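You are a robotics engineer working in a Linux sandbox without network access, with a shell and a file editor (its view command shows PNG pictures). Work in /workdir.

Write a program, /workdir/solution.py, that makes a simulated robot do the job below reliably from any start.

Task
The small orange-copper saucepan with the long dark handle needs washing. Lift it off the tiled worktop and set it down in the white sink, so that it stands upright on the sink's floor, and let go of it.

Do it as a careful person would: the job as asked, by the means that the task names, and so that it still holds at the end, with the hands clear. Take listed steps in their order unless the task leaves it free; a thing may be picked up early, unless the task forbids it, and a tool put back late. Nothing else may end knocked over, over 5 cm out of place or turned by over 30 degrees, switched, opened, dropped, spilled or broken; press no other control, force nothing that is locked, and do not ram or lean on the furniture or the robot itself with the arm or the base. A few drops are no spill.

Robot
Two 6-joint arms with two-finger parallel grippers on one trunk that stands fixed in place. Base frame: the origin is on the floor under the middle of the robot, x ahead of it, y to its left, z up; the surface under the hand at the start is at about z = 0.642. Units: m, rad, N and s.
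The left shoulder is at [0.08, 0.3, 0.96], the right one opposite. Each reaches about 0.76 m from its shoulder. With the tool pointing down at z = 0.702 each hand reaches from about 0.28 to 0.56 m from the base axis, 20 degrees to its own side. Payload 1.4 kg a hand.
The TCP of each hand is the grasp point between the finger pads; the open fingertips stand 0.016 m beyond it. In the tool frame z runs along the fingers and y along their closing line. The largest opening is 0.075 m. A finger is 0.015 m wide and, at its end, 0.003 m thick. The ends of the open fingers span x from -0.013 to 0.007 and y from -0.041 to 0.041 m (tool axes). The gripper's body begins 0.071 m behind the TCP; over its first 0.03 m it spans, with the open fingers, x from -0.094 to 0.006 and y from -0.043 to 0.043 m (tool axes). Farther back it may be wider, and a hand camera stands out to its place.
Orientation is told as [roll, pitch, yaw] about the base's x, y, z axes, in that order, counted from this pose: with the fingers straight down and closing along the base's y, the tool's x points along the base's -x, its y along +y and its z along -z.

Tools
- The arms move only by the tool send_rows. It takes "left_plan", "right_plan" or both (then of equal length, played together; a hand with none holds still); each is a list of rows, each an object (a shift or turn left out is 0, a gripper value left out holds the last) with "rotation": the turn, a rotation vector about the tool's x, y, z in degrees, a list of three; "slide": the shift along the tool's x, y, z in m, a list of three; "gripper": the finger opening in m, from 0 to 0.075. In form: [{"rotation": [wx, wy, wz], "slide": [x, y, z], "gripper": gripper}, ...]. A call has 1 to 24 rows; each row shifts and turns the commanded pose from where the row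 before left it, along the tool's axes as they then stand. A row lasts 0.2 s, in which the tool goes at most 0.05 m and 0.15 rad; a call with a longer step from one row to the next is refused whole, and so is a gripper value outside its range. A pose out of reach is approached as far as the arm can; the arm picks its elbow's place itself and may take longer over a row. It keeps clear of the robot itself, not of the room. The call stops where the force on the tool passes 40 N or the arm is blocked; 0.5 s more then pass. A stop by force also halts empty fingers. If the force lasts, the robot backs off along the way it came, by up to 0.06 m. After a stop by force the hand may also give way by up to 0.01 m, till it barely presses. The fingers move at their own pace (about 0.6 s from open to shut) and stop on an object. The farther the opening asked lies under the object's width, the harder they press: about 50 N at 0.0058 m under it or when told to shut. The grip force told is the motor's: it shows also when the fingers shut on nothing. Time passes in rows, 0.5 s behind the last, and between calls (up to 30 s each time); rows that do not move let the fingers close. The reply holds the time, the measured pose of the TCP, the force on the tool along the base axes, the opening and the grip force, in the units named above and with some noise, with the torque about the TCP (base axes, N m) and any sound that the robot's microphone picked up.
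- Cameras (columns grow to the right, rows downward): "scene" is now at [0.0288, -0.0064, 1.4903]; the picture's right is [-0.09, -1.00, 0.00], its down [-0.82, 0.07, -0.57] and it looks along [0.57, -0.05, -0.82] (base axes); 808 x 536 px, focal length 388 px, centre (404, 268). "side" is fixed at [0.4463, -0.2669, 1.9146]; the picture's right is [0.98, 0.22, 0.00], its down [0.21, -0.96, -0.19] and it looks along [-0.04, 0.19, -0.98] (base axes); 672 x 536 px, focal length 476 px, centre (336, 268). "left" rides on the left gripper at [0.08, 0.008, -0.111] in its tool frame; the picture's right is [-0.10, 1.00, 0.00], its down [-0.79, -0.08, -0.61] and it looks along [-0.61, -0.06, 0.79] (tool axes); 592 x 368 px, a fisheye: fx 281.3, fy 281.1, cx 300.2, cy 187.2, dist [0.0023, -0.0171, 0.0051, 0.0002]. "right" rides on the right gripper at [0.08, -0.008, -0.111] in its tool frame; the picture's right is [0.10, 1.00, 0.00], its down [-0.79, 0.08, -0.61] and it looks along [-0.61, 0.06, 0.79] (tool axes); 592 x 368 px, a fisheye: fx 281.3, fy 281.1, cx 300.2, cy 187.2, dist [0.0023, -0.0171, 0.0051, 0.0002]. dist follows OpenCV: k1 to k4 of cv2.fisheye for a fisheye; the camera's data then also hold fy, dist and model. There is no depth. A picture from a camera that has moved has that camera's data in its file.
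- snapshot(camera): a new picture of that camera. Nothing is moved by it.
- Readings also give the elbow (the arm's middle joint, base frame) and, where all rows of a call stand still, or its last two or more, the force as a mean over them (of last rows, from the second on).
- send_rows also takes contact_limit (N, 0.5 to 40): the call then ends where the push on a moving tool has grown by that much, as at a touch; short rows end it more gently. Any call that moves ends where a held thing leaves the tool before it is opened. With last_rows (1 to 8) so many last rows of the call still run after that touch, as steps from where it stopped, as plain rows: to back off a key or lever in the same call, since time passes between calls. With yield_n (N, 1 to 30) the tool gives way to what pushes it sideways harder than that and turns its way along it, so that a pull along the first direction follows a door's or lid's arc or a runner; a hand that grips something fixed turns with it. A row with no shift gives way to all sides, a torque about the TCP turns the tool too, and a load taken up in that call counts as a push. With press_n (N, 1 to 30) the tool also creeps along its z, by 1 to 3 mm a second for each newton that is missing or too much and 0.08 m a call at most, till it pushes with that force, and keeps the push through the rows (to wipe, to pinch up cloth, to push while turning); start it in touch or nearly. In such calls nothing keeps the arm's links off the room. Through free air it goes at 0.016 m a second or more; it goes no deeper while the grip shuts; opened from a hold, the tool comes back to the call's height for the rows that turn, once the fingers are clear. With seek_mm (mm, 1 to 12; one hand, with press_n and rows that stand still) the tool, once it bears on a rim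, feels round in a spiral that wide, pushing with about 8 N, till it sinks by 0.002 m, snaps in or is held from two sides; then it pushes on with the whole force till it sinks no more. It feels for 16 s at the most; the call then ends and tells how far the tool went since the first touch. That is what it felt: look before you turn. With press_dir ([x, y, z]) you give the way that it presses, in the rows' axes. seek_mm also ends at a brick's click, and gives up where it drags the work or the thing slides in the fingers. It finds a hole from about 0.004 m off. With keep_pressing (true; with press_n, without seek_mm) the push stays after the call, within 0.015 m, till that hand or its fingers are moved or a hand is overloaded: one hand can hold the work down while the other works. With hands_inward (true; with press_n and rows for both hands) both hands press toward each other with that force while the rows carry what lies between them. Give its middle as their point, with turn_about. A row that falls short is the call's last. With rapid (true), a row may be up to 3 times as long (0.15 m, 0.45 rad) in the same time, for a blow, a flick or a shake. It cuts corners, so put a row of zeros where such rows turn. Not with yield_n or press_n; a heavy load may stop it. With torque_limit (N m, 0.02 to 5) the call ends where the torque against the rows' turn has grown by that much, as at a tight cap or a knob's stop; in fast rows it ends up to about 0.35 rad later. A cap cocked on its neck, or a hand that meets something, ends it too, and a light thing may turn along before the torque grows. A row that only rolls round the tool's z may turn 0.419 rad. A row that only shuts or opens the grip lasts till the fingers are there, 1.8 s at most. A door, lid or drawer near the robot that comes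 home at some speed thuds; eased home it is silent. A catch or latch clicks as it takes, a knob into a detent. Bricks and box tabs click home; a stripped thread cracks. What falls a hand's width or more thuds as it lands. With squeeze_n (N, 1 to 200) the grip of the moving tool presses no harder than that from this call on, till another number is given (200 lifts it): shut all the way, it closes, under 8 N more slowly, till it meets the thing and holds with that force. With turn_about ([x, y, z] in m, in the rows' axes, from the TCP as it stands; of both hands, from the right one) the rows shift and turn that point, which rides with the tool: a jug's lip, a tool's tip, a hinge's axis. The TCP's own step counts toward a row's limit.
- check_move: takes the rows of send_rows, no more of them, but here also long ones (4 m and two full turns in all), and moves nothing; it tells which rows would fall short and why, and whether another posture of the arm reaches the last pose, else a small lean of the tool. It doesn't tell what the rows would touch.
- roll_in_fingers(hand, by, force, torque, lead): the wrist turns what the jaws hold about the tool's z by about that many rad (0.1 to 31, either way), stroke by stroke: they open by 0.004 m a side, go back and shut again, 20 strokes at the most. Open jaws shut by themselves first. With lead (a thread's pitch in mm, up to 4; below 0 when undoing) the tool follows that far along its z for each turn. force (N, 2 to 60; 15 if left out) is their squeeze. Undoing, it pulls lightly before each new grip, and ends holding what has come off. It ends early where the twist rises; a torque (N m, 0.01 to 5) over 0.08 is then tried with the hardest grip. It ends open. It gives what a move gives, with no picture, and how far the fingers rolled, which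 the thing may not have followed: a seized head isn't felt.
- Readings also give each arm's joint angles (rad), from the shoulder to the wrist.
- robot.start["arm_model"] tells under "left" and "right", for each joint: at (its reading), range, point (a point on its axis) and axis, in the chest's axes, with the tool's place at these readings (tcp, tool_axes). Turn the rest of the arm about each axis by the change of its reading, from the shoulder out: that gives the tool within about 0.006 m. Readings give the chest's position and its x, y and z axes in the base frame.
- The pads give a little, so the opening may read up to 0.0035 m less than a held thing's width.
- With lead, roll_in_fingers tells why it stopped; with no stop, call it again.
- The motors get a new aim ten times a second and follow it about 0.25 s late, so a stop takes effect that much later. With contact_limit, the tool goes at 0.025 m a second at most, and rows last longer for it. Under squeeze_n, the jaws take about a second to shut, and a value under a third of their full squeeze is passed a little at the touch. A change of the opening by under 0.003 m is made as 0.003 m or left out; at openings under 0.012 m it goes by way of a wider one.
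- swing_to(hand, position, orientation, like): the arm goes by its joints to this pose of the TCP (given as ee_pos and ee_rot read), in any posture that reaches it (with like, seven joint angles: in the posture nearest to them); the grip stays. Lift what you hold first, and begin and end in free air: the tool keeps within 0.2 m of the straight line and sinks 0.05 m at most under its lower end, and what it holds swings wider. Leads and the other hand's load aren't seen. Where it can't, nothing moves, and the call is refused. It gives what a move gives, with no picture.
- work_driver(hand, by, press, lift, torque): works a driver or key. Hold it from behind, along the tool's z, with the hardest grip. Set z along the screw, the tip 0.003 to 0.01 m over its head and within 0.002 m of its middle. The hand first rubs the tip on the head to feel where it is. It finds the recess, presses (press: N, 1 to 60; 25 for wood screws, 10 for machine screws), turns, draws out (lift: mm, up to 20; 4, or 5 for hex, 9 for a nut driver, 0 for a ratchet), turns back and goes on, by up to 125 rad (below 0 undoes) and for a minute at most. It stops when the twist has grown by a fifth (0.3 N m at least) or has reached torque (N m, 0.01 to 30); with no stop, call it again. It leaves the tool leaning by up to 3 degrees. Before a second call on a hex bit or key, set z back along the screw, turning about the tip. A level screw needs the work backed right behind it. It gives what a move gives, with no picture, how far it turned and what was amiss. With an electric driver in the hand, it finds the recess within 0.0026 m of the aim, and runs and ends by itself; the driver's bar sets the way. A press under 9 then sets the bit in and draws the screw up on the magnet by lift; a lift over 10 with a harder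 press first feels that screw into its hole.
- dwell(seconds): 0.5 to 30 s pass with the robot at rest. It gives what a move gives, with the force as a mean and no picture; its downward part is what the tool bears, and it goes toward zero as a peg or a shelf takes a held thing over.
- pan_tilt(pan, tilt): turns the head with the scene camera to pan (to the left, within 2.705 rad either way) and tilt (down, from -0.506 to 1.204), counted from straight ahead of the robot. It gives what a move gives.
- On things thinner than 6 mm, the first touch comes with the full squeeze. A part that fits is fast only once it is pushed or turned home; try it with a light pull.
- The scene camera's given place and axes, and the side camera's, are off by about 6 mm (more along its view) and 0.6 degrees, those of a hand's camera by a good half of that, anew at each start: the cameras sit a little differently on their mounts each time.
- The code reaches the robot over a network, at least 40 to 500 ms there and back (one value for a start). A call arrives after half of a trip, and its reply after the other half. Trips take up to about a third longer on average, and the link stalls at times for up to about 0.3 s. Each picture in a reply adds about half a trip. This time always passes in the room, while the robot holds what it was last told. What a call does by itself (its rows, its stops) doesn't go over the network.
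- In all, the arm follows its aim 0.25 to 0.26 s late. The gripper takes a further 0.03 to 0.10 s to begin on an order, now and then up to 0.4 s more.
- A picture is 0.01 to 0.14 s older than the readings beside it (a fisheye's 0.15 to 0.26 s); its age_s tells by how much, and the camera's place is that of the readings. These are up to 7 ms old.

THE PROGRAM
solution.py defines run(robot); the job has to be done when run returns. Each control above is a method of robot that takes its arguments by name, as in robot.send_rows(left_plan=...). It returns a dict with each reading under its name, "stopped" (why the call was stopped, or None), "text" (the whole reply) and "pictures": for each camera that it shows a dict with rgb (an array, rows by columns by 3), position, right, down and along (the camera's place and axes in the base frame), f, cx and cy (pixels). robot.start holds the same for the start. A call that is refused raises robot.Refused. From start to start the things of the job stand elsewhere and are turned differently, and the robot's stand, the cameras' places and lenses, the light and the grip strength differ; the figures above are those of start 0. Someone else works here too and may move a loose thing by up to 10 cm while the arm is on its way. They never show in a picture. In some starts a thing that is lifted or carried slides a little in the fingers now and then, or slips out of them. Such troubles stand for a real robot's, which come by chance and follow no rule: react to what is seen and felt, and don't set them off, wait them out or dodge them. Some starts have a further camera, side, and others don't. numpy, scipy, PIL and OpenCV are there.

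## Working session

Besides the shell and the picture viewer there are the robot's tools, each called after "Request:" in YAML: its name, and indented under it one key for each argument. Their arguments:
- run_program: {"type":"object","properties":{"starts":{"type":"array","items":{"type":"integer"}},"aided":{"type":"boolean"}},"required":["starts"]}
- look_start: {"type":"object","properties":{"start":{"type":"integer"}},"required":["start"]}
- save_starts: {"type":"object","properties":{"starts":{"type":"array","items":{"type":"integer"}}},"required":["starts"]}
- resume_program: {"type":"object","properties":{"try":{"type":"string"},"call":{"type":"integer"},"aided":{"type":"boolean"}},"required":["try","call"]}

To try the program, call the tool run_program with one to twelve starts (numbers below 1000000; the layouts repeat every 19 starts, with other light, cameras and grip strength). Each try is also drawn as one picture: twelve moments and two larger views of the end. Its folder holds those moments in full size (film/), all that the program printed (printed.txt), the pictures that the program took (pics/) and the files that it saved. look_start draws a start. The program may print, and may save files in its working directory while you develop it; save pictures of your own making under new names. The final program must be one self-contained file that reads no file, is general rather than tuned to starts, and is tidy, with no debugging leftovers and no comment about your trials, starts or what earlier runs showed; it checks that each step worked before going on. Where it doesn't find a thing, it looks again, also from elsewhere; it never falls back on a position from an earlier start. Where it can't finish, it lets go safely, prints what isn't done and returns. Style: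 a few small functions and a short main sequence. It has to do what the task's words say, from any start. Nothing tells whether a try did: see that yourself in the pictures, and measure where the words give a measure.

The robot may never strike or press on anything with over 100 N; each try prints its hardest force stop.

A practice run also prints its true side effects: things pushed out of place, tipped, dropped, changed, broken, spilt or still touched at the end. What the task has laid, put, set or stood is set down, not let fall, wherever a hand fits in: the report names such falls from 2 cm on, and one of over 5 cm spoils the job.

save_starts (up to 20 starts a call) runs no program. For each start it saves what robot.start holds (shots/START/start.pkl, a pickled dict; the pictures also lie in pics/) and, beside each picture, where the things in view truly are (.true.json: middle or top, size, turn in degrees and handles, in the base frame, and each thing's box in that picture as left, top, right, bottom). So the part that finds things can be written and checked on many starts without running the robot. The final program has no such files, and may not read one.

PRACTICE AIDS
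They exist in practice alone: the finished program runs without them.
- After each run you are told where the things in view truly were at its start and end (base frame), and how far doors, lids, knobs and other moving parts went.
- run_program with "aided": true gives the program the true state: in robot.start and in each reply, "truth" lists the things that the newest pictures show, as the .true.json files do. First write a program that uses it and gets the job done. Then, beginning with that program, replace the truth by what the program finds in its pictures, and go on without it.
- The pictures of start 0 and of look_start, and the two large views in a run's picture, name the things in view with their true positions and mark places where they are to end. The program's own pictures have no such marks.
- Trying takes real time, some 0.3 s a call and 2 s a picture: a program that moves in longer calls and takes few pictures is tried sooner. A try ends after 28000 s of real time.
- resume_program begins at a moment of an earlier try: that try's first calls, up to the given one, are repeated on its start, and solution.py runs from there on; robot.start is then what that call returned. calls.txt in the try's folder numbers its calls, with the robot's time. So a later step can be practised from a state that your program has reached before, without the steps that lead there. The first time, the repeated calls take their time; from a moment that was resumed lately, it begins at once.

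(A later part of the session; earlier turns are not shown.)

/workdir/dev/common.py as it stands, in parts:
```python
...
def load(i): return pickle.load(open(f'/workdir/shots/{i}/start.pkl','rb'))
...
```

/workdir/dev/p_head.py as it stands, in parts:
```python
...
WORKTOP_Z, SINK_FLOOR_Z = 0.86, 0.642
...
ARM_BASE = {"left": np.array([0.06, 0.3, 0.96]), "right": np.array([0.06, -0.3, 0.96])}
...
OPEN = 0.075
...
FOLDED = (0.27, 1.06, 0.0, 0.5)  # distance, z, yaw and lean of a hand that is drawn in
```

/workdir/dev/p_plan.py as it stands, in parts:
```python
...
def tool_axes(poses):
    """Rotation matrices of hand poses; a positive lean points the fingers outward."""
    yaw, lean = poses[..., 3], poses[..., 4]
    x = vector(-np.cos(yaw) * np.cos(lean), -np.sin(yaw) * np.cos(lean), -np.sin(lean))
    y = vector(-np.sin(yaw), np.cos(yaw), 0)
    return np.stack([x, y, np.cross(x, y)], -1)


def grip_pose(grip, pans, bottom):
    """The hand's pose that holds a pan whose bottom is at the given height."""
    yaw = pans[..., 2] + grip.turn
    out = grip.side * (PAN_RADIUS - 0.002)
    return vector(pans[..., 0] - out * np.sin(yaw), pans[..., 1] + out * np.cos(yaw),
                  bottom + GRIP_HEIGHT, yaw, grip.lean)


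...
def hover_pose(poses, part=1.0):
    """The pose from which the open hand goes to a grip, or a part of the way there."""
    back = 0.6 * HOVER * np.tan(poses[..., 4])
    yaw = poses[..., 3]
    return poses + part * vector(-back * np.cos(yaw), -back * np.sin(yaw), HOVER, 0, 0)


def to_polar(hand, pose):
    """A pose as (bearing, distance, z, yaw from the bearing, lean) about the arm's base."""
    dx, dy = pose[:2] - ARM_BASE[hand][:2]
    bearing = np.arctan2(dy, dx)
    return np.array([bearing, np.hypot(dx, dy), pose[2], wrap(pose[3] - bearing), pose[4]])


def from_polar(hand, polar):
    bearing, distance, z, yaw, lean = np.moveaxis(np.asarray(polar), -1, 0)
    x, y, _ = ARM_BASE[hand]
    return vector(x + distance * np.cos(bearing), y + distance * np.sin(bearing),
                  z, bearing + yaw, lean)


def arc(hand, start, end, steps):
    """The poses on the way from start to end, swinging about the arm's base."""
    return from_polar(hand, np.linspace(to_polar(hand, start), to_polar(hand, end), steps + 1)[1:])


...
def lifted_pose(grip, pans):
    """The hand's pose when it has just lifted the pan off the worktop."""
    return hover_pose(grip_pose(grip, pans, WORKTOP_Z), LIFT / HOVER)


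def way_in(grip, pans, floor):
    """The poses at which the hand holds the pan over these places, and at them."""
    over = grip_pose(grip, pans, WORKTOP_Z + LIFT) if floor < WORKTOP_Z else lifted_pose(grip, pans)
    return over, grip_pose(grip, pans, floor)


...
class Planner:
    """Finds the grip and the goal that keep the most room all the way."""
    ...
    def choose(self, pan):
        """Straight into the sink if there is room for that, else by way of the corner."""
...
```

Request:
run_program:
  starts: [1,0]
  aided: true

```text
start 1: the program ran to its end; ended at 120 s after 78 calls; force stops 0; side effects: none; picture: runs/004_start1/film.png
truly, at the start (base frame, m): small copper saucepan middle [0.452, 0.223, 0.915], turned 175.0 degrees; kitchen sink inside top [0.568, -0.3, 0.642], turned -90.0 degrees; toaster browning dial middle [0.592, 0.42, 0.898], turned to 100.0 degrees (shut 0.0, open 250.0); odds and ends drawer middle [0.523, 0.389, 0.68], slid to 0.0 (shut 0.0, open 0.328); toaster lever middle [0.701, 0.45, 0.986], slid to -0.0 (shut 0.0, open 0.076); toaster middle [0.732, 0.45, 0.955], turned -90.0 degrees; kettle switch middle [0.623, 0.763, 0.898], turned to 0.0 degrees (shut 0.0, open 14.0)
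truly, at the end (base frame, m): small copper saucepan middle [0.598, -0.362, 0.697], turned 80.0 degrees; kitchen sink inside top [0.568, -0.3, 0.642], turned -90.0 degrees; toaster cancel button middle [0.595, 0.48, 0.898], slid to -0.0 (shut 0.0, open 0.002); toaster browning dial middle [0.592, 0.42, 0.898], turned to 100.0 degrees (shut 0.0, open 250.0)
truly, parts that move: toaster browning dial turns from 0 (shut) to 250 (open) degrees: 100 at the start, 100 to 100 on the way, 100 at the end; odds and ends drawer slides from 0 (shut) to 328 (open) mm: 0 at the start, 0 to 0 on the way, 0 at the end; toaster lever slides from 0 (shut) to 76 (open) mm: -0 at the start, -0 to -0 on the way, -0 at the end; kettle switch turns from 0 (shut) to 14 (open) degrees: 0 at the start, 0 to 0 on the way, 0 at the end; second tap spout turns from 0 (shut) to 60 (open) degrees: 0 at the start, 0 to 0 on the way, 0 at the end; toaster cancel button slides from 0 (shut) to 2 (open) mm: -0 at the start, -0 to -0 on the way, -0 at the end; second hot tap turns from 0 (shut) to 85 (open) degrees: 0 at the start, 0 to 0 on the way, 0 at the end; second cold tap turns from 0 (shut) to 85 (open) degrees: 0 at the start, 0 to 0 on the way, 0 at the end
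 aim [ 0.523 -0.199  0.972 -0.698  0.908] err [-23.  -9. -32.] [ 3.6  4.6 -7.7] F [-9.3, -6.3, -9.4] gap 0.0059 53.8  
  t90.5 r aim [ 0.51  -0.457  0.972 -1.466  0.908] err [-20.   9. -31.] [ 3.4  4.2 -7.3] F [-2.3, -0.1, -7.6] gap 0.0059 53.7  
   PAN right [ 0.551 -0.433] 77.0 tilt 13 [0.821, 1.007]
   PAN scene [ 0.551 -0.433] 77.0 tilt 13 [0.821, 1.007]
  t95.0 r aim [ 0.51  -0.457  0.733 -1.466  0.908] err [-23.   8. -16.] [ 2.6  3.7 -6. ] F [-2.7, 0.9, -1.3] gap 0.0059 53.8  
  t96.0 r aim [ 0.51  -0.457  0.723 -1.466  0.908] err [-17.   8.  -9.] [ 1.7  3.2 -4.6] F [-10.5, 0.3, 4.1] gap 0.0059 53.5  
   PAN right [ 0.556 -0.435] 76.0 tilt 11 [0.605, 0.78]
  t97.4 r aim [ 0.51  -0.457  0.713 -1.466  0.908] err [-14.   7.  -1.] [ 1.3  2.9 -4. ] F [-10.7, 0.0, 6.1] gap 0.0059 53.4  
  t98.4 r aim [ 0.51  -0.457  0.703 -1.466  0.908] err [-6.  5.  6.] [ 0.4  2.2 -2.7] F [-7.6, 0.3, 6.9] gap 0.0059 53.8  
   PAN right [ 0.568 -0.438] 75.0 tilt 10 [0.61, 0.776]
  t99.8 r aim [ 0.51  -0.457  0.693 -1.466  0.908] err [ 1.  3. 13.] [-0.4  1.6 -1.5] F [-7.5, 0.6, 8.3] gap 0.0059 53.7  
  t100.9 r aim [ 0.51  -0.457  0.683 -1.466  0.908] err [ 4.  1. 21.] [-0.5  0.6 -0.9] F [-6.4, 0.2, 10.9] gap 0.0066 53.5  
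   PAN right [ 0.579 -0.44 ] 77.0 tilt 9 [0.612, 0.774]
  t102.3 r aim [ 0.51  -0.457  0.673 -1.466  0.908] err [ 6. -2. 29.] [-0.4 -0.2 -0.6] F [-8.1, 0.7, 14.8] gap 0.0069 54.1  
  t103.3 r aim [ 0.51  -0.457  0.663 -1.466  0.908] err [14. -7. 33.] [-1.  -1.6  1.6] F [-7.1, -0.7, 12.9] gap 0.0079 53.5  
   PAN right [ 0.586 -0.445] 82.0 tilt 4 [0.629, 0.763]
  t106.4 r aim [ 0.51  -0.457  0.663 -1.466  0.908] err [15. -8. 35.] [-0.9 -1.6  1.6] F [-0.1, 0.7, -0.3] gap 0.0746 0.2  
   PAN right [ 0.586 -0.449] 82.0 tilt 0 [0.642, 0.753]
  t109.6 r aim [ 0.503 -0.385  0.793 -1.466  0.908] err [-3.  1. -9.] [ 0.6  0.6 -1.2] F [0.8, -0.8, -3.2] gap 0.0746 0.1  
   PAN right [ 0.583 -0.446] 80.0 tilt 0 [0.642, 0.753]
  t112.5 r aim [ 0.51  -0.457  0.992 -1.466  0.908] err [-1.  0. -9.] [ 0.4  0.1 -0.6] F [-1.8, -0.1, -2.5] gap 0.0746 0.0  
  t113.7 r aim [ 0.51  -0.457  1.02  -1.466  0.908] err [-1. -1. -1.] [-0.2 -0.2  0.2] F [-5.1, -0.3, -2.7] gap 0.0746 0.0  
  t116.6 r aim [ 0.315 -0.389  1.06  -0.336  0.5  ] err [ 5. -1.  1.] [-0.1 -0.3  0.4] F [4.2, -0.3, 3.0] gap 0.0746 0.0  
  t119.0 r aim [ 0.17  -0.546  1.06  -1.15   0.5  ] err [ 2. -0.  1.] [-0.1 -0.3  0.2] F [0.3, 1.7, -2.3] gap 0.0746 0.1  
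   PAN scene [ 0.583 -0.446] 80.0 tilt 0 [0.642, 0.753]

start 0: the program ran to its end; ended at 71 s after 44 calls; force stops 0; side effects: none; picture: runs/004_start0/film.png
truly, at the start (base frame, m): small copper saucepan middle [0.424, 0.213, 0.915], turned -130.0 degrees; kitchen sink inside top [0.518, -0.25, 0.642], turned -90.0 degrees; toaster browning dial middle [0.542, 0.47, 0.898], turned to 100.0 degrees (shut 0.0, open 250.0); odds and ends drawer middle [0.473, 0.439, 0.68], slid to 0.0 (shut 0.0, open 0.328); toaster cancel button middle [0.545, 0.53, 0.898], slid to -0.0 (shut 0.0, open 0.002); second cold tap middle [0.795, -0.34, 0.976], turned to 0.0 degrees (shut 0.0, open 85.0); toaster lever middle [0.651, 0.5, 0.986], slid to -0.0 (shut 0.0, open 0.076); second tap spout middle [0.717, -0.25, 1.142], turned to 0.0 degrees (shut 0.0, open 60.0); toaster middle [0.682, 0.5, 0.955], turned -90.0 degrees; second hot tap middle [0.795, -0.16, 0.976], turned to 0.0 degrees (shut 0.0, open 85.0)
truly, at the end (base frame, m): small copper saucepan middle [0.527, -0.213, 0.697], turned -112.0 degrees; kitchen sink inside top [0.518, -0.25, 0.642], turned -90.0 degrees; toaster browning dial middle [0.542, 0.47, 0.898], turned to 100.0 degrees (shut 0.0, open 250.0)
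truly, parts that move: toaster browning dial turns from 0 (shut) to 250 (open) degrees: 100 at the start, 100 to 100 on the way, 100 at the end; odds and ends drawer slides from 0 (shut) to 328 (open) mm: 0 at the start, 0 to 0 on the way, 0 at the end; toaster cancel button slides from 0 (shut) to 2 (open) mm: -0 at the start, -0 to -0 on the way, -0 at the end; second cold tap turns from 0 (shut) to 85 (open) degrees: 0 at the start, 0 to 0 on the way, 0 at the end; toaster lever slides from 0 (shut) to 76 (open) mm: -0 at the start, -0 to -0 on the way, -0 at the end; second tap spout turns from 0 (shut) to 60 (open) degrees: 0 at the start, 0 to 0 on the way, 0 at the end; second hot tap turns from 0 (shut) to 85 (open) degrees: 0 at the start, 0 to 0 on the way, 0 at the end; sink cupboard left door turns from 0 (shut) to 100 (open) degrees: 0 at the start, 0 to 0 on the way, 0 at the end
2]
  t40.8 l aim [ 0.506  0.097  0.972 -1.132  0.908] err [-20.  24. -32.] [ 0.   8.1 -6.4] F [-7.9, 2.7, -6.9] gap 0.0065 50.0  
  t44.6 l aim [ 0.489 -0.164  0.972 -1.047  0.908] err [-20.  19. -55.] [ 2.1 10.  -3.1] F [-14.1, 14.8, -11.0] gap 0.0063 49.8  
   PAN left [ 0.53  -0.111] -119.0 tilt 10 [0.811, 0.97]
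   PAN scene [ 0.53  -0.111] -119.0 tilt 10 [0.811, 0.97]
  t48.5 l aim [ 0.489 -0.164  0.727 -1.047  0.908] err [-10.   8.  -7.] [ 0.8  3.3 -1.8] F [-9.0, 8.0, 4.1] gap 0.0053 50.3  
  t49.3 l aim [ 0.489 -0.164  0.717 -1.047  0.908] err [-7.  4.  1.] [ 0.7  2.2 -1.6] F [-9.1, 9.1, 7.5] gap 0.0053 49.9  
   PAN left [ 0.545 -0.126] -116.0 tilt 2 [0.634, 0.759]
  t50.4 l aim [ 0.489 -0.164  0.707 -1.047  0.908] err [-3. -0. 11.] [ 0.7  0.8 -1.3] F [-6.9, 7.6, 7.3] gap 0.0053 50.1  
  t51.2 l aim [ 0.489 -0.164  0.697 -1.047  0.908] err [ 1. -6. 20.] [ 0.9 -0.8 -1. ] F [-9.1, 9.0, 8.2] gap 0.0053 50.3  
   PAN left [ 0.553 -0.137] -116.0 tilt 3 [0.634, 0.76]
  t52.3 l aim [ 0.489 -0.164  0.687 -1.047  0.908] err [  6. -12.  29.] [ 0.8 -2.6 -0.7] F [-6.6, 6.0, 9.4] gap 0.0053 49.9  
  t53.1 l aim [ 0.489 -0.164  0.677 -1.047  0.908] err [ 10. -17.  38.] [ 0.8 -4.2 -0.4] F [-5.8, 5.9, 9.0] gap 0.005 50.3  
   PAN left [ 0.564 -0.148] -116.0 tilt 3 [0.631, 0.762]
  t54.2 l aim [ 0.489 -0.164  0.667 -1.047  0.908] err [ 15. -22.  47.] [ 0.7 -5.9 -0. ] F [-7.0, 7.5, 10.7] gap 0.005 50.2  
  t55.0 l aim [ 0.489 -0.164  0.657 -1.047  0.908] err [ 18. -26.  57.] [ 0.5 -6.8  0.1] F [-6.1, 6.1, 12.1] gap 0.005 49.9  
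   PAN left [ 0.572 -0.157] -115.0 tilt 4 [0.63, 0.764]
  t56.9 l aim [ 0.489 -0.164  0.657 -1.047  0.908] err [ 15. -19.  36.] [-0.2 -5.3  1.2] F [-2.5, 3.1, 5.8] gap 0.0745 0.0  
   PAN left [ 0.575 -0.155] -115.0 tilt 0 [0.642, 0.753]
  t59.7 l aim [ 0.453 -0.101  0.787 -1.047  0.908] err [-0. -2. -5.] [-0.3  0.2 -0.1] F [4.7, -4.1, -3.5] gap 0.0745 0.1  
   PAN left [ 0.559 -0.134] -112.0 tilt 0 [0.642, 0.753]
  t62.2 l aim [ 0.489 -0.164  0.992 -1.047  0.908] err [2. 3. 5.] [-0.  -0.4  0.1] F [-10.0, 8.8, -4.5] gap 0.0745 0.1  
  t63.2 l aim [ 0.489 -0.164  1.02  -1.047  0.908] err [3. 2. 5.] [ 0.  -0.5  0.1] F [-2.1, 2.8, 0.5] gap 0.0745 0.1  
  t66.6 l aim [ 0.243  0.102  1.06  -0.824  0.5  ] err [ 2. -2.  2.] [-0.1 -0.5  0. ] F [-0.2, 0.9, -0.9] gap 0.0745 0.0  
  t70.8 l aim [0.17  0.546 1.06  1.15  0.5  ] err [ 1. -3.  1.] [-0.3 -0.1  0.2] F [1.0, -1.2, -1.4] gap 0.0745 0.0  
   PAN scene [ 0.559 -0.134] -112.0 tilt 0 [0.642, 0.753]
```

```bash
cd /workdir; head -62 runs/004_start1/printed.txt | cut -c1-150 | sed -n '9,62p'; echo; sed -n '9,24p' runs/004_start0/printed.txt | cut -c1-170
```

```text
  t22.6 l aim [0.17  0.546 1.06  1.15  0.5  ] err [ 3. -0.  0.] [-0.   0.1  0.2] F [1.0, 0.3, 0.1] gap 0.0749 0.1  
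  t26.1 l aim [ 0.316  0.214  1.06  -0.325  0.5  ] err [-1.  2. -1.] [ 0.1  0.3 -0.6] F [-0.6, 1.6, -2.0] gap 0.0749 0.1  
  t28.4 l aim [ 0.505  0.15   1.007 -0.087  0.436] err [-2.  2.  3.] [ 0.3 -0.1  0.1] F [-10.2, 3.7, -5.2] gap 0.0749 0.0  
   PAN left [0.537 0.216] 175.0 tilt 0 [0.86, 0.971]
  t31.1 l aim [ 0.531  0.148  0.912 -0.087  0.436] err [ 1. -2.  8.] [ 0.1 -0.4 -0.1] F [4.2, -1.9, 2.1] gap 0.0749 0.1  
  t32.2 l aim [ 0.53   0.149  0.904 -0.087  0.436] err [-0. -2.  2.] [-0.  0. -0.] F [6.6, -3.0, 1.7] gap 0.0749 0.2  
   PAN left [0.537 0.216] 175.0 tilt 0 [0.86, 0.971]
  t34.4 l aim [ 0.53   0.149  0.904 -0.087  0.436] err [-1. -2.  0.] [ 0.8  0.4 -0.3] F [-3.4, 1.7, 0.5] gap 0.0056 54.5  
   PAN left [0.541 0.21 ] 170.0 tilt 7 [0.852, 0.988]
  t36.9 l aim [ 0.515  0.149  0.972 -0.087  0.436] err [ -6.  -3. -34.] [ 1.   5.1 -0.6] F [-1.2, 0.5, -11.2] gap 0.0056 54.2  
   PAN left [0.522 0.212] 171.0 tilt 7 [0.888, 1.028]
  t39.9 l aim [ 0.397  0.052  0.972 -0.209  0.436] err [ -7.  -5. -24.] [ 1.4  4.2 -0.6] F [6.5, -4.9, -4.9] gap 0.0056 53.9  
   PAN left [0.414 0.11 ] 163.0 tilt 6 [0.901, 1.032]
   PAN scene [0.414 0.11 ] 163.0 tilt 6 [0.901, 1.032]
  t42.1 l aim [ 0.414  0.048  0.939 -0.209  0.436] err [ -8.  -5. -13.] [ 1.8  2.8 -1.1] F [0.5, -1.2, -5.3] gap 0.0056 54.2  
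  t43.1 l aim [ 0.414  0.048  0.929 -0.209  0.436] err [ -8.  -5. -14.] [ 1.7  2.9 -1.1] F [-1.6, 0.3, -6.4] gap 0.0056 54.3  
   PAN left [0.427 0.107] 164.0 tilt 5 [0.869, 0.993]
  t44.6 l aim [ 0.414  0.048  0.919 -0.209  0.436] err [ -9.  -5. -12.] [ 1.7  2.9 -1.1] F [2.3, -2.1, -2.6] gap 0.0056 54.1  
  t45.6 l aim [ 0.414  0.048  0.909 -0.209  0.436] err [-9. -5. -3.] [ 1.7  2.8 -1.1] F [3.1, -4.6, 4.3] gap 0.0056 54.6  
   PAN left [0.426 0.106] 163.0 tilt 5 [0.86, 0.985]
  t47.0 l aim [ 0.414  0.048  0.899 -0.209  0.436] err [-9. -5.  7.] [ 2.   2.3 -1.2] F [0.8, -2.2, 5.7] gap 0.0056 54.1  
  t48.0 l aim [ 0.414  0.048  0.889 -0.209  0.436] err [-9. -4. 16.] [ 2.2  1.8 -1.2] F [0.2, -2.8, 10.8] gap 0.0056 54.0  
   PAN left [0.425 0.107] 163.0 tilt 5 [0.856, 0.986]
  t49.4 l aim [ 0.414  0.048  0.879 -0.209  0.436] err [-10.  -4.  26.] [ 2.3  1.1 -1.2] F [-1.5, -0.7, 13.3] gap 0.0056 53.8  
  t50.4 l aim [ 0.414  0.048  0.869 -0.209  0.436] err [-10.  -4.  35.] [ 2.6  0.7 -1.2] F [-3.5, -0.4, 18.2] gap 0.0056 53.9  
   PAN left [0.425 0.108] 163.0 tilt 5 [0.851, 0.987]
  t53.2 l aim [ 0.414  0.048  0.869 -0.209  0.436] err [-12.  -5.  38.] [ 3.3  1.3 -1.8] F [2.3, -1.8, 0.4] gap 0.0749 0.1  ["left hand out of reach, 
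TROUBLE the left arm stopped: out of reach
   PAN scene [0.425 0.112] 163.0 tilt 1 [0.856, 0.974]
   PAN left [0.425 0.112] 163.0 tilt 1 [0.855, 0.975]
  t55.5 l aim [ 0.401  0.043  0.907 -0.176  0.413] err [ 0. -0. -0.] [0. 0. 0.] F [-0.7, -0.9, 0.4] gap 0.0749 0.0  
  t57.5 l aim [ 0.401  0.043  1.02  -0.176  0.45 ] err [ 13.   5. -47.] [-0.4  0.9  0.2] F [-0.6, 0.6, -2.1] gap 0.0749 0.0  
  t59.6 l aim [ 0.276  0.138  1.06  -0.645  0.5  ] err [ 12.   2. -38.] [-0.2 -0.6  0.2] F [-2.0, 0.3, -0.4] gap 0.0749 0.0  
  t63.8 l aim [0.17  0.546 1.06  1.15  0.5  ] err [ 16.   4. -36.] [ 0.3 -0.3  0.3] F [2.2, 4.1, 3.9] gap 0.0749 0.0  
   PAN scene [0.425 0.112] 163.0 tilt 1 [0.856, 0.974]
PLAN Plan(margin=np.float64(0.039797118382868535), grip=Grip(hand='right', side=-1, lean=np.float64(0.9075712110370514), turn=np.float64(-2.7227136331
  t65.8 r aim [ 0.17  -0.546  1.06  -1.15   0.5  ] err [-0. -1.  1.] [ 0.2 -0.2  0.2] F [0.0, 1.5, -0.6] gap 0.0749 0.0  
  t70.2 r aim [ 0.24  -0.099  1.06   0.84   0.5  ] err [-1. -1.  2.] [ 0.  -0.2 -0.1] F [-0.5, -2.8, -0.8] gap 0.0749 0.0  
  t72.9 r aim [0.361 0.036 1.007 0.122 0.908] err [-1. -1.  0.] [-0.1  0.2 -0.2] F [-1.6, -7.9, -3.3] gap 0.0749 0.1  
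   PAN right [0.425 0.112] 163.0 tilt 1 [0.856, 0.974]
  t75.9 r aim [0.433 0.045 0.912 0.122 0.908] err [-1.  0.  6.] [ 0.1 -0.4  0.4] F [-1.5, -1.2, 1.0] gap 0.0749 0.2  
  t76.9 r aim [0.434 0.044 0.906 0.122 0.908] err [ 1.  2. 10.] [-0.2 -0.9  0.8] F [-1.6, 1.4, 2.1] gap 0.0749 0.1  
   PAN right [0.425 0.112] 163.0 tilt 1 [0.856, 0.974]
  t79.4 r aim [0.434 0.044 0.906 0.122 0.908] err [ 2.  7. 10.] [-1.4 -0.9  1.1] F [0.0, 1.5, 2.2] gap 0.0086 54.0  
   PAN right [0.413 0.112] 173.0 tilt 2 [0.854, 0.976]
  t82.0 r aim [0.387 0.039 0.972 0.122 0.908] err [ -8. -14. -35.] [ 2.9  5.2 -5.3] F [3.8, 5.3, -5.9] gap 0.0059 54.0  
   PAN right [0.366 0.088] 167.0 tilt 12 [0.82, 0.999]
  t86.7 r aim [ 0.523 -0.199  0.972 -0.698  0.908] err [-23.  -9. -32.] [ 3.6  4.6 -7.7] F [-9.3, -6.3, -9.4] gap 0.0059 53.8  
  t90.5 r aim [ 0.51  -0.457  0.972 -1.466  0.908] err [-20.   9. -31.] [ 3.4  4.2 -7.3] F [-2.3, -0.1, -7.6] gap 0.0059 53.7  
   PAN right [ 0.551 -0.433] 77.0 tilt 13 [0.821, 1.007]
   PAN scene [ 0.551 -0.433] 77.0 tilt 13 [0.821, 1.007]
  t95.0 r aim [ 0.51  -0.457  0.733 -1.466  0.908] err [-23.   8. -16.] [ 2.6  3.7 -6. ] F [-2.7, 0.9, -1.3] gap 0.0059 53.8  
  t96.0 r aim [ 0.51  -0.457  0.723 -1.466  0.908] err [-17.   8.  -9.] [ 1.7  3.2 -4.6] F [-10.5, 0.3, 4.1] gap 0.0059 53.5  
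   PAN right [ 0.556 -0.435] 76.0 tilt 11 [0.605, 0.78]

  t22.9 l aim [0.17  0.546 1.06  1.15  0.5  ] err [ 0. -2. -0.] [ 0.1 -0.3  0.1] F [0.9, -0.8, 0.3] gap 0.075 0.0  
  t25.5 l aim [0.329 0.319 1.06  0.072 0.5  ] err [-2. -2.  0.] [-0.   0.1  0.1] F [1.3, 2.9, 1.5] gap 0.075 0.0  
  t28.8 l aim [ 0.39   0.324  1.007 -1.222  0.908] err [-3. -2. -1.] [-0.2  0.4 -0.2] F [-2.8, -3.8, -1.7] gap 0.075 0.0  
   PAN left [0.479 0.278] -130.0 tilt 0 [0.86, 0.971]
  t31.4 l aim [ 0.415  0.255  0.912 -1.222  0.908] err [2. 0. 6.] [-0.2 -0.6  0.6] F [0.1, 0.8, 1.8] gap 0.075 0.1  
  t32.2 l aim [ 0.413  0.255  0.906 -1.222  0.908] err [ 3. -1.  6.] [-0.2 -0.6  0.5] F [-1.4, 0.3, 1.7] gap 0.075 0.0  
   PAN left [0.479 0.278] -130.0 tilt 0 [0.86, 0.971]
  t34.3 l aim [ 0.413  0.255  0.906 -1.222  0.908] err [-0. -1.  4.] [ 0.  -0.1 -0.9] F [0.3, 1.4, 3.0] gap 0.009 50.0  
   PAN left [0.475 0.28 ] -129.0 tilt 5 [0.846, 0.984]
  t36.5 l aim [ 0.399  0.299  0.972 -1.222  0.908] err [-15.   1. -22.] [ 2.8  3.7 -5. ] F [-2.1, -2.0, -9.7] gap 0.0069 49.5  
   PAN left [0.45  0.317] -128.0 tilt 4 [0.88, 1.002]
  t40.8 l aim [ 0.506  0.097  0.972 -1.132  0.908] err [-20.  24. -32.] [ 0.   8.1 -6.4] F [-7.9, 2.7, -6.9] gap 0.0065 50.0  
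  t44.6 l aim [ 0.489 -0.164  0.972 -1.047  0.908] err [-20.  19. -55.] [ 2.1 10.  -3.1] F [-14.1, 14.8, -11.0] gap 0.0063 49.8  
   PAN left [ 0.53  -0.111] -119.0 tilt 10 [0.811, 0.97]
   PAN scene [ 0.53  -0.111] -119.0 tilt 10 [0.811, 0.97]
  t48.5 l aim [ 0.489 -0.164  0.727 -1.047  0.908] err [-10.   8.  -7.] [ 0.8  3.3 -1.8] F [-9.0, 8.0, 4.1] gap 0.0053 50.3  
```

View /workdir/runs/004_start1/film.png

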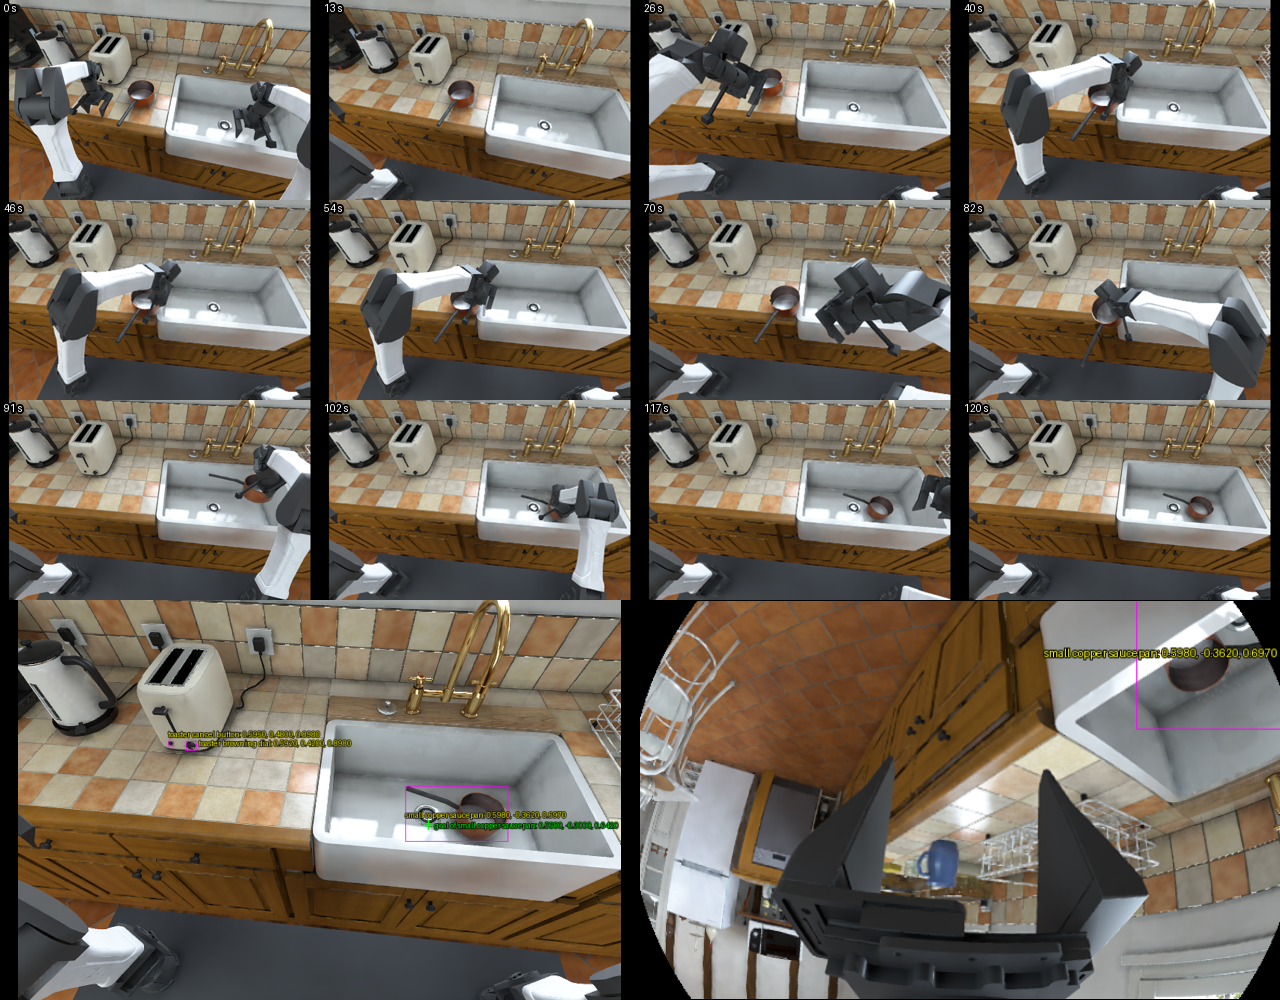

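```bash
cd /workdir; grep -h "out of reach" runs/004_start1/printed.txt | cut -c130-400; cd dev; cat > p_arm.py <<'E'


# ---------------------------------------------------------------- moving

class Trouble(Exception):
    """A step did not work as planned."""


class Arm:
    """One arm. Its command is the pose aimed at plus an allowance for its sag under a load."""

    def __init__(self, robot, hand):
        self.robot, self.hand, self.reply = robot, hand, robot.start
        self.reset()

    def read(self, name):
        return self.reply[f"{self.hand}_{name}"]

    def measured(self):
        """The hand's pose and its axes, as read."""
        turn = Rotation.from_euler("xyz", self.read("ee_rot"))
        yaw, pitch, _ = turn.as_euler("ZYX")
        return np.r_[self.read("ee_pos"), yaw, -pitch], turn.as_matrix() @ np.diag([-1, 1, -1])

    def reset(self):
        self.aim, axes = self.measured()
        self.command, self.allowance = (self.aim[:3], axes), np.zeros(6)

    def error(self):
        return self.measured()[0][:3] - self.aim[:3]

    def sag(self):
        """The shift and turn, in tool axes, from where the hand is to its command."""
        pose, axes = self.measured()
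        turn = Rotation.from_matrix(axes.T @ self.command[1]).as_rotvec()
        return np.r_[(self.command[0] - pose[:3]) @ axes, turn]

    def send(self, rows):
        self.reply = self.robot.send_rows(**{f"{self.hand}_plan": rows})
        log(self)
        short = "out of reach" in self.reply["text"] and "slide" in rows[0]
        if self.reply["stopped"] or short:
            self.reset()
            raise Trouble(f"the {self.hand} arm stopped: {self.reply['stopped'] or 'out of reach'}")

    def commands(self, pose, allowance, steps):
        way = np.vstack([self.aim, arc(self.hand, self.aim, pose, steps)])
        extra, axes = np.linspace(self.allowance, allowance, steps + 1), tool_axes(way)
        return (way[:, :3] + np.einsum("nij,nj->ni", axes, extra[:, :3]),
                axes @ Rotation.from_rotvec(extra[:, 3:]).as_matrix())

    def move(self, pose, pace=0.03, loaded=False):
        """Swing to the pose, by about pace (m) a row."""
        allowance = self.sag() if loaded else np.zeros(6)
        points, axes = self.commands(pose, allowance, 20)
        turns = Rotation.from_matrix(axes[:-1].transpose(0, 2, 1) @ axes[1:]).magnitude()
        length = 20 * max(np.linalg.norm(np.diff(points, axis=0), axis=1).max(), 0.27 * turns.max())
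        rows = []
        for point, frame in zip(*self.commands(pose, allowance, int(length / pace) + 1)):
            last_point, last_frame = self.command
            turn = Rotation.from_matrix(last_frame.T @ frame).as_rotvec(degrees=True)
            rows.append({"slide": ((point - last_point) @ last_frame).tolist(),
                         "rotation": turn.tolist()})
            self.command = point, frame
        self.aim, self.allowance = pose, allowance
        for first in range(0, len(rows), 24):
            self.send(rows[first:first + 24])

    def shift(self, offset, loaded=False):
        self.move(self.aim + np.r_[offset, 0, 0], 0.012, loaded)

    def fingers(self, opening):
        self.send([{"gripper": opening}, {}, {}])

    def holds_wall(self):
        return 0.002 < self.read("finger_gap") < 0.014

    def swing(self, bearing):
        """Draw the hand in, high over the worktop, and turn it to this bearing."""
        now = to_polar(self.hand, self.aim)
        if abs(now[1] - FOLDED[0]) > 0.02:
            self.move(from_polar(self.hand, [now[0], *FOLDED]))
        self.move(from_polar(self.hand, [bearing, *FOLDED]))

    def park(self):
        """Rise, then go aside, out of the head camera's view."""
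        if self.aim[2] < 1.0:
            self.move(np.r_[self.aim[:2], 1.02, self.aim[3], max(self.aim[4], 0.45)], 0.02)
        self.swing(np.sign(ARM_BASE[self.hand][1]) * 1.15)
        self.reset()
E
sed -i 's/^LIFT = .*/LIFT = 0.045/' p_head.py
cat > p_aided.py <<'E'

def log(arm):
    r=arm.reply; m,ax=arm.measured(); s=arm.sag()
    print('  t%.1f %s aim'%(r['time_s'],arm.hand[0]),arm.aim.round(3),'err',(arm.error()*1000).round(0).astype(int),np.degrees(Rotation.from_matrix(tool_axes(arm.aim).T@ax).as_rotvec()).round(0).astype(int),'sag',((ax@s[:3])*1000).round().astype(int),np.degrees(s[3:]).round().astype(int),'Fz',arm.read('contact_force')[2],'gap',arm.read('finger_gap'),arm.read('gripper_force'),r['stopped'] or '',[l for l in r['text'].split('\n') if 'reach' in l or 'sound' in l or 'heard' in l] or '')
def things(r): 
    t=r['truth']; t=t['things'] if isinstance(t,dict) else t
    return {x['name']:x for x in t}
def true_pan(robot,cam='scene'):
    p=things(robot.snapshot(camera=cam)).get('small copper saucepan')
    if p is None: print('   pan not seen'); return None
    a=np.radians(p['yaw']); b=np.array(p['centre'][:2])-.0855*np.array([np.cos(a),np.sin(a)])
    print('   PAN',cam,b.round(3),p['yaw'],'tilt',p['tilt'],p['centre'],p['handles']); return np.r_[b,a]
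def run(robot):
    arms={h:Arm(robot,h) for h in ARM_BASE}
    sink=np.r_[things(robot.start)['kitchen sink inside']['top'][:2],0]
    for a in arms.values(): a.park()
    robot.pan_tilt(pan=0.0,tilt=0.95)
    P=Planner(sink)
    for attempt in range(5):
        pan=true_pan(robot); plan=P.choose(pan); g=plan.grip; print('PLAN',round(plan.margin,3),g.hand,g.side,np.degrees([g.lean,g.turn]).round(),plan.goal.round(3),plan.floor)
        arm=arms[g.hand]
        try:
            low=grip_pose(g,pan,WORKTOP_Z); hov=hover_pose(low)
            arm.swing(to_polar(arm.hand,hov)[0]); arm.move(hov)
            now=true_pan(robot,arm.hand)
            if np.hypot(*(now-pan)[:2])>.015: raise Trouble('moved')
            arm.move(low,.015); 
            if np.linalg.norm(arm.error())>.005: arm.shift(-arm.error())
            now=true_pan(robot,arm.hand)
            if np.hypot(*(now-pan)[:2])>.015: arm.move(hov,.015); raise Trouble('moved')
            arm.fingers(0.0); z0=arm.measured()[0][2]
            up=lifted_pose(g,pan)
            arm.move((low+up)/2,.012); arm.move(up,.012,True); arm.move(up,.012,True); true_pan(robot,arm.hand)
            over,end=way_in(g,plan.goal,plan.floor)
            n=int(np.linalg.norm((over-up)[:2])/.15)+1
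            for w in arc(arm.hand,up,over,n): arm.move(w,.018,True)
            true_pan(robot,arm.hand); true_pan(robot)
            end[2]=z0+plan.floor-WORKTOP_Z
            if plan.floor<WORKTOP_Z: arm.move((over+end)/2,.018,True); arm.move(end+[0,0,.04,0,0],.018,True)
            arm.move(end+[0,0,.008,0,0],.01,True); true_pan(robot,arm.hand)
            arm.move(end,.01); true_pan(robot,arm.hand)
            for k in range(4):
                if arm.error()[2]>.004: break
                arm.shift([0,0,-.008]); 
            true_pan(robot,arm.hand)
            arm.fingers(OPEN); true_pan(robot,arm.hand)
            arm.move(hover_pose(end),.015); true_pan(robot,arm.hand)
            if plan.floor<WORKTOP_Z: arm.move(over+[0,0,.02,0,0])
            arm.park()
            if plan.floor<WORKTOP_Z: break
        except Trouble as e:
            print('TROUBLE',e); true_pan(robot); true_pan(robot,arm.hand); arm.fingers(OPEN); arm.park()
    true_pan(robot)
E
cat p_head.py p_plan.py p_arm.py p_aided.py > ../solution.py
```

```text
t hand out of reach, approached as far as the arm can: row 1 (row 1: the arm can't take that pose from this posture; short by 0.0 m and 0.07 rad)"]
```

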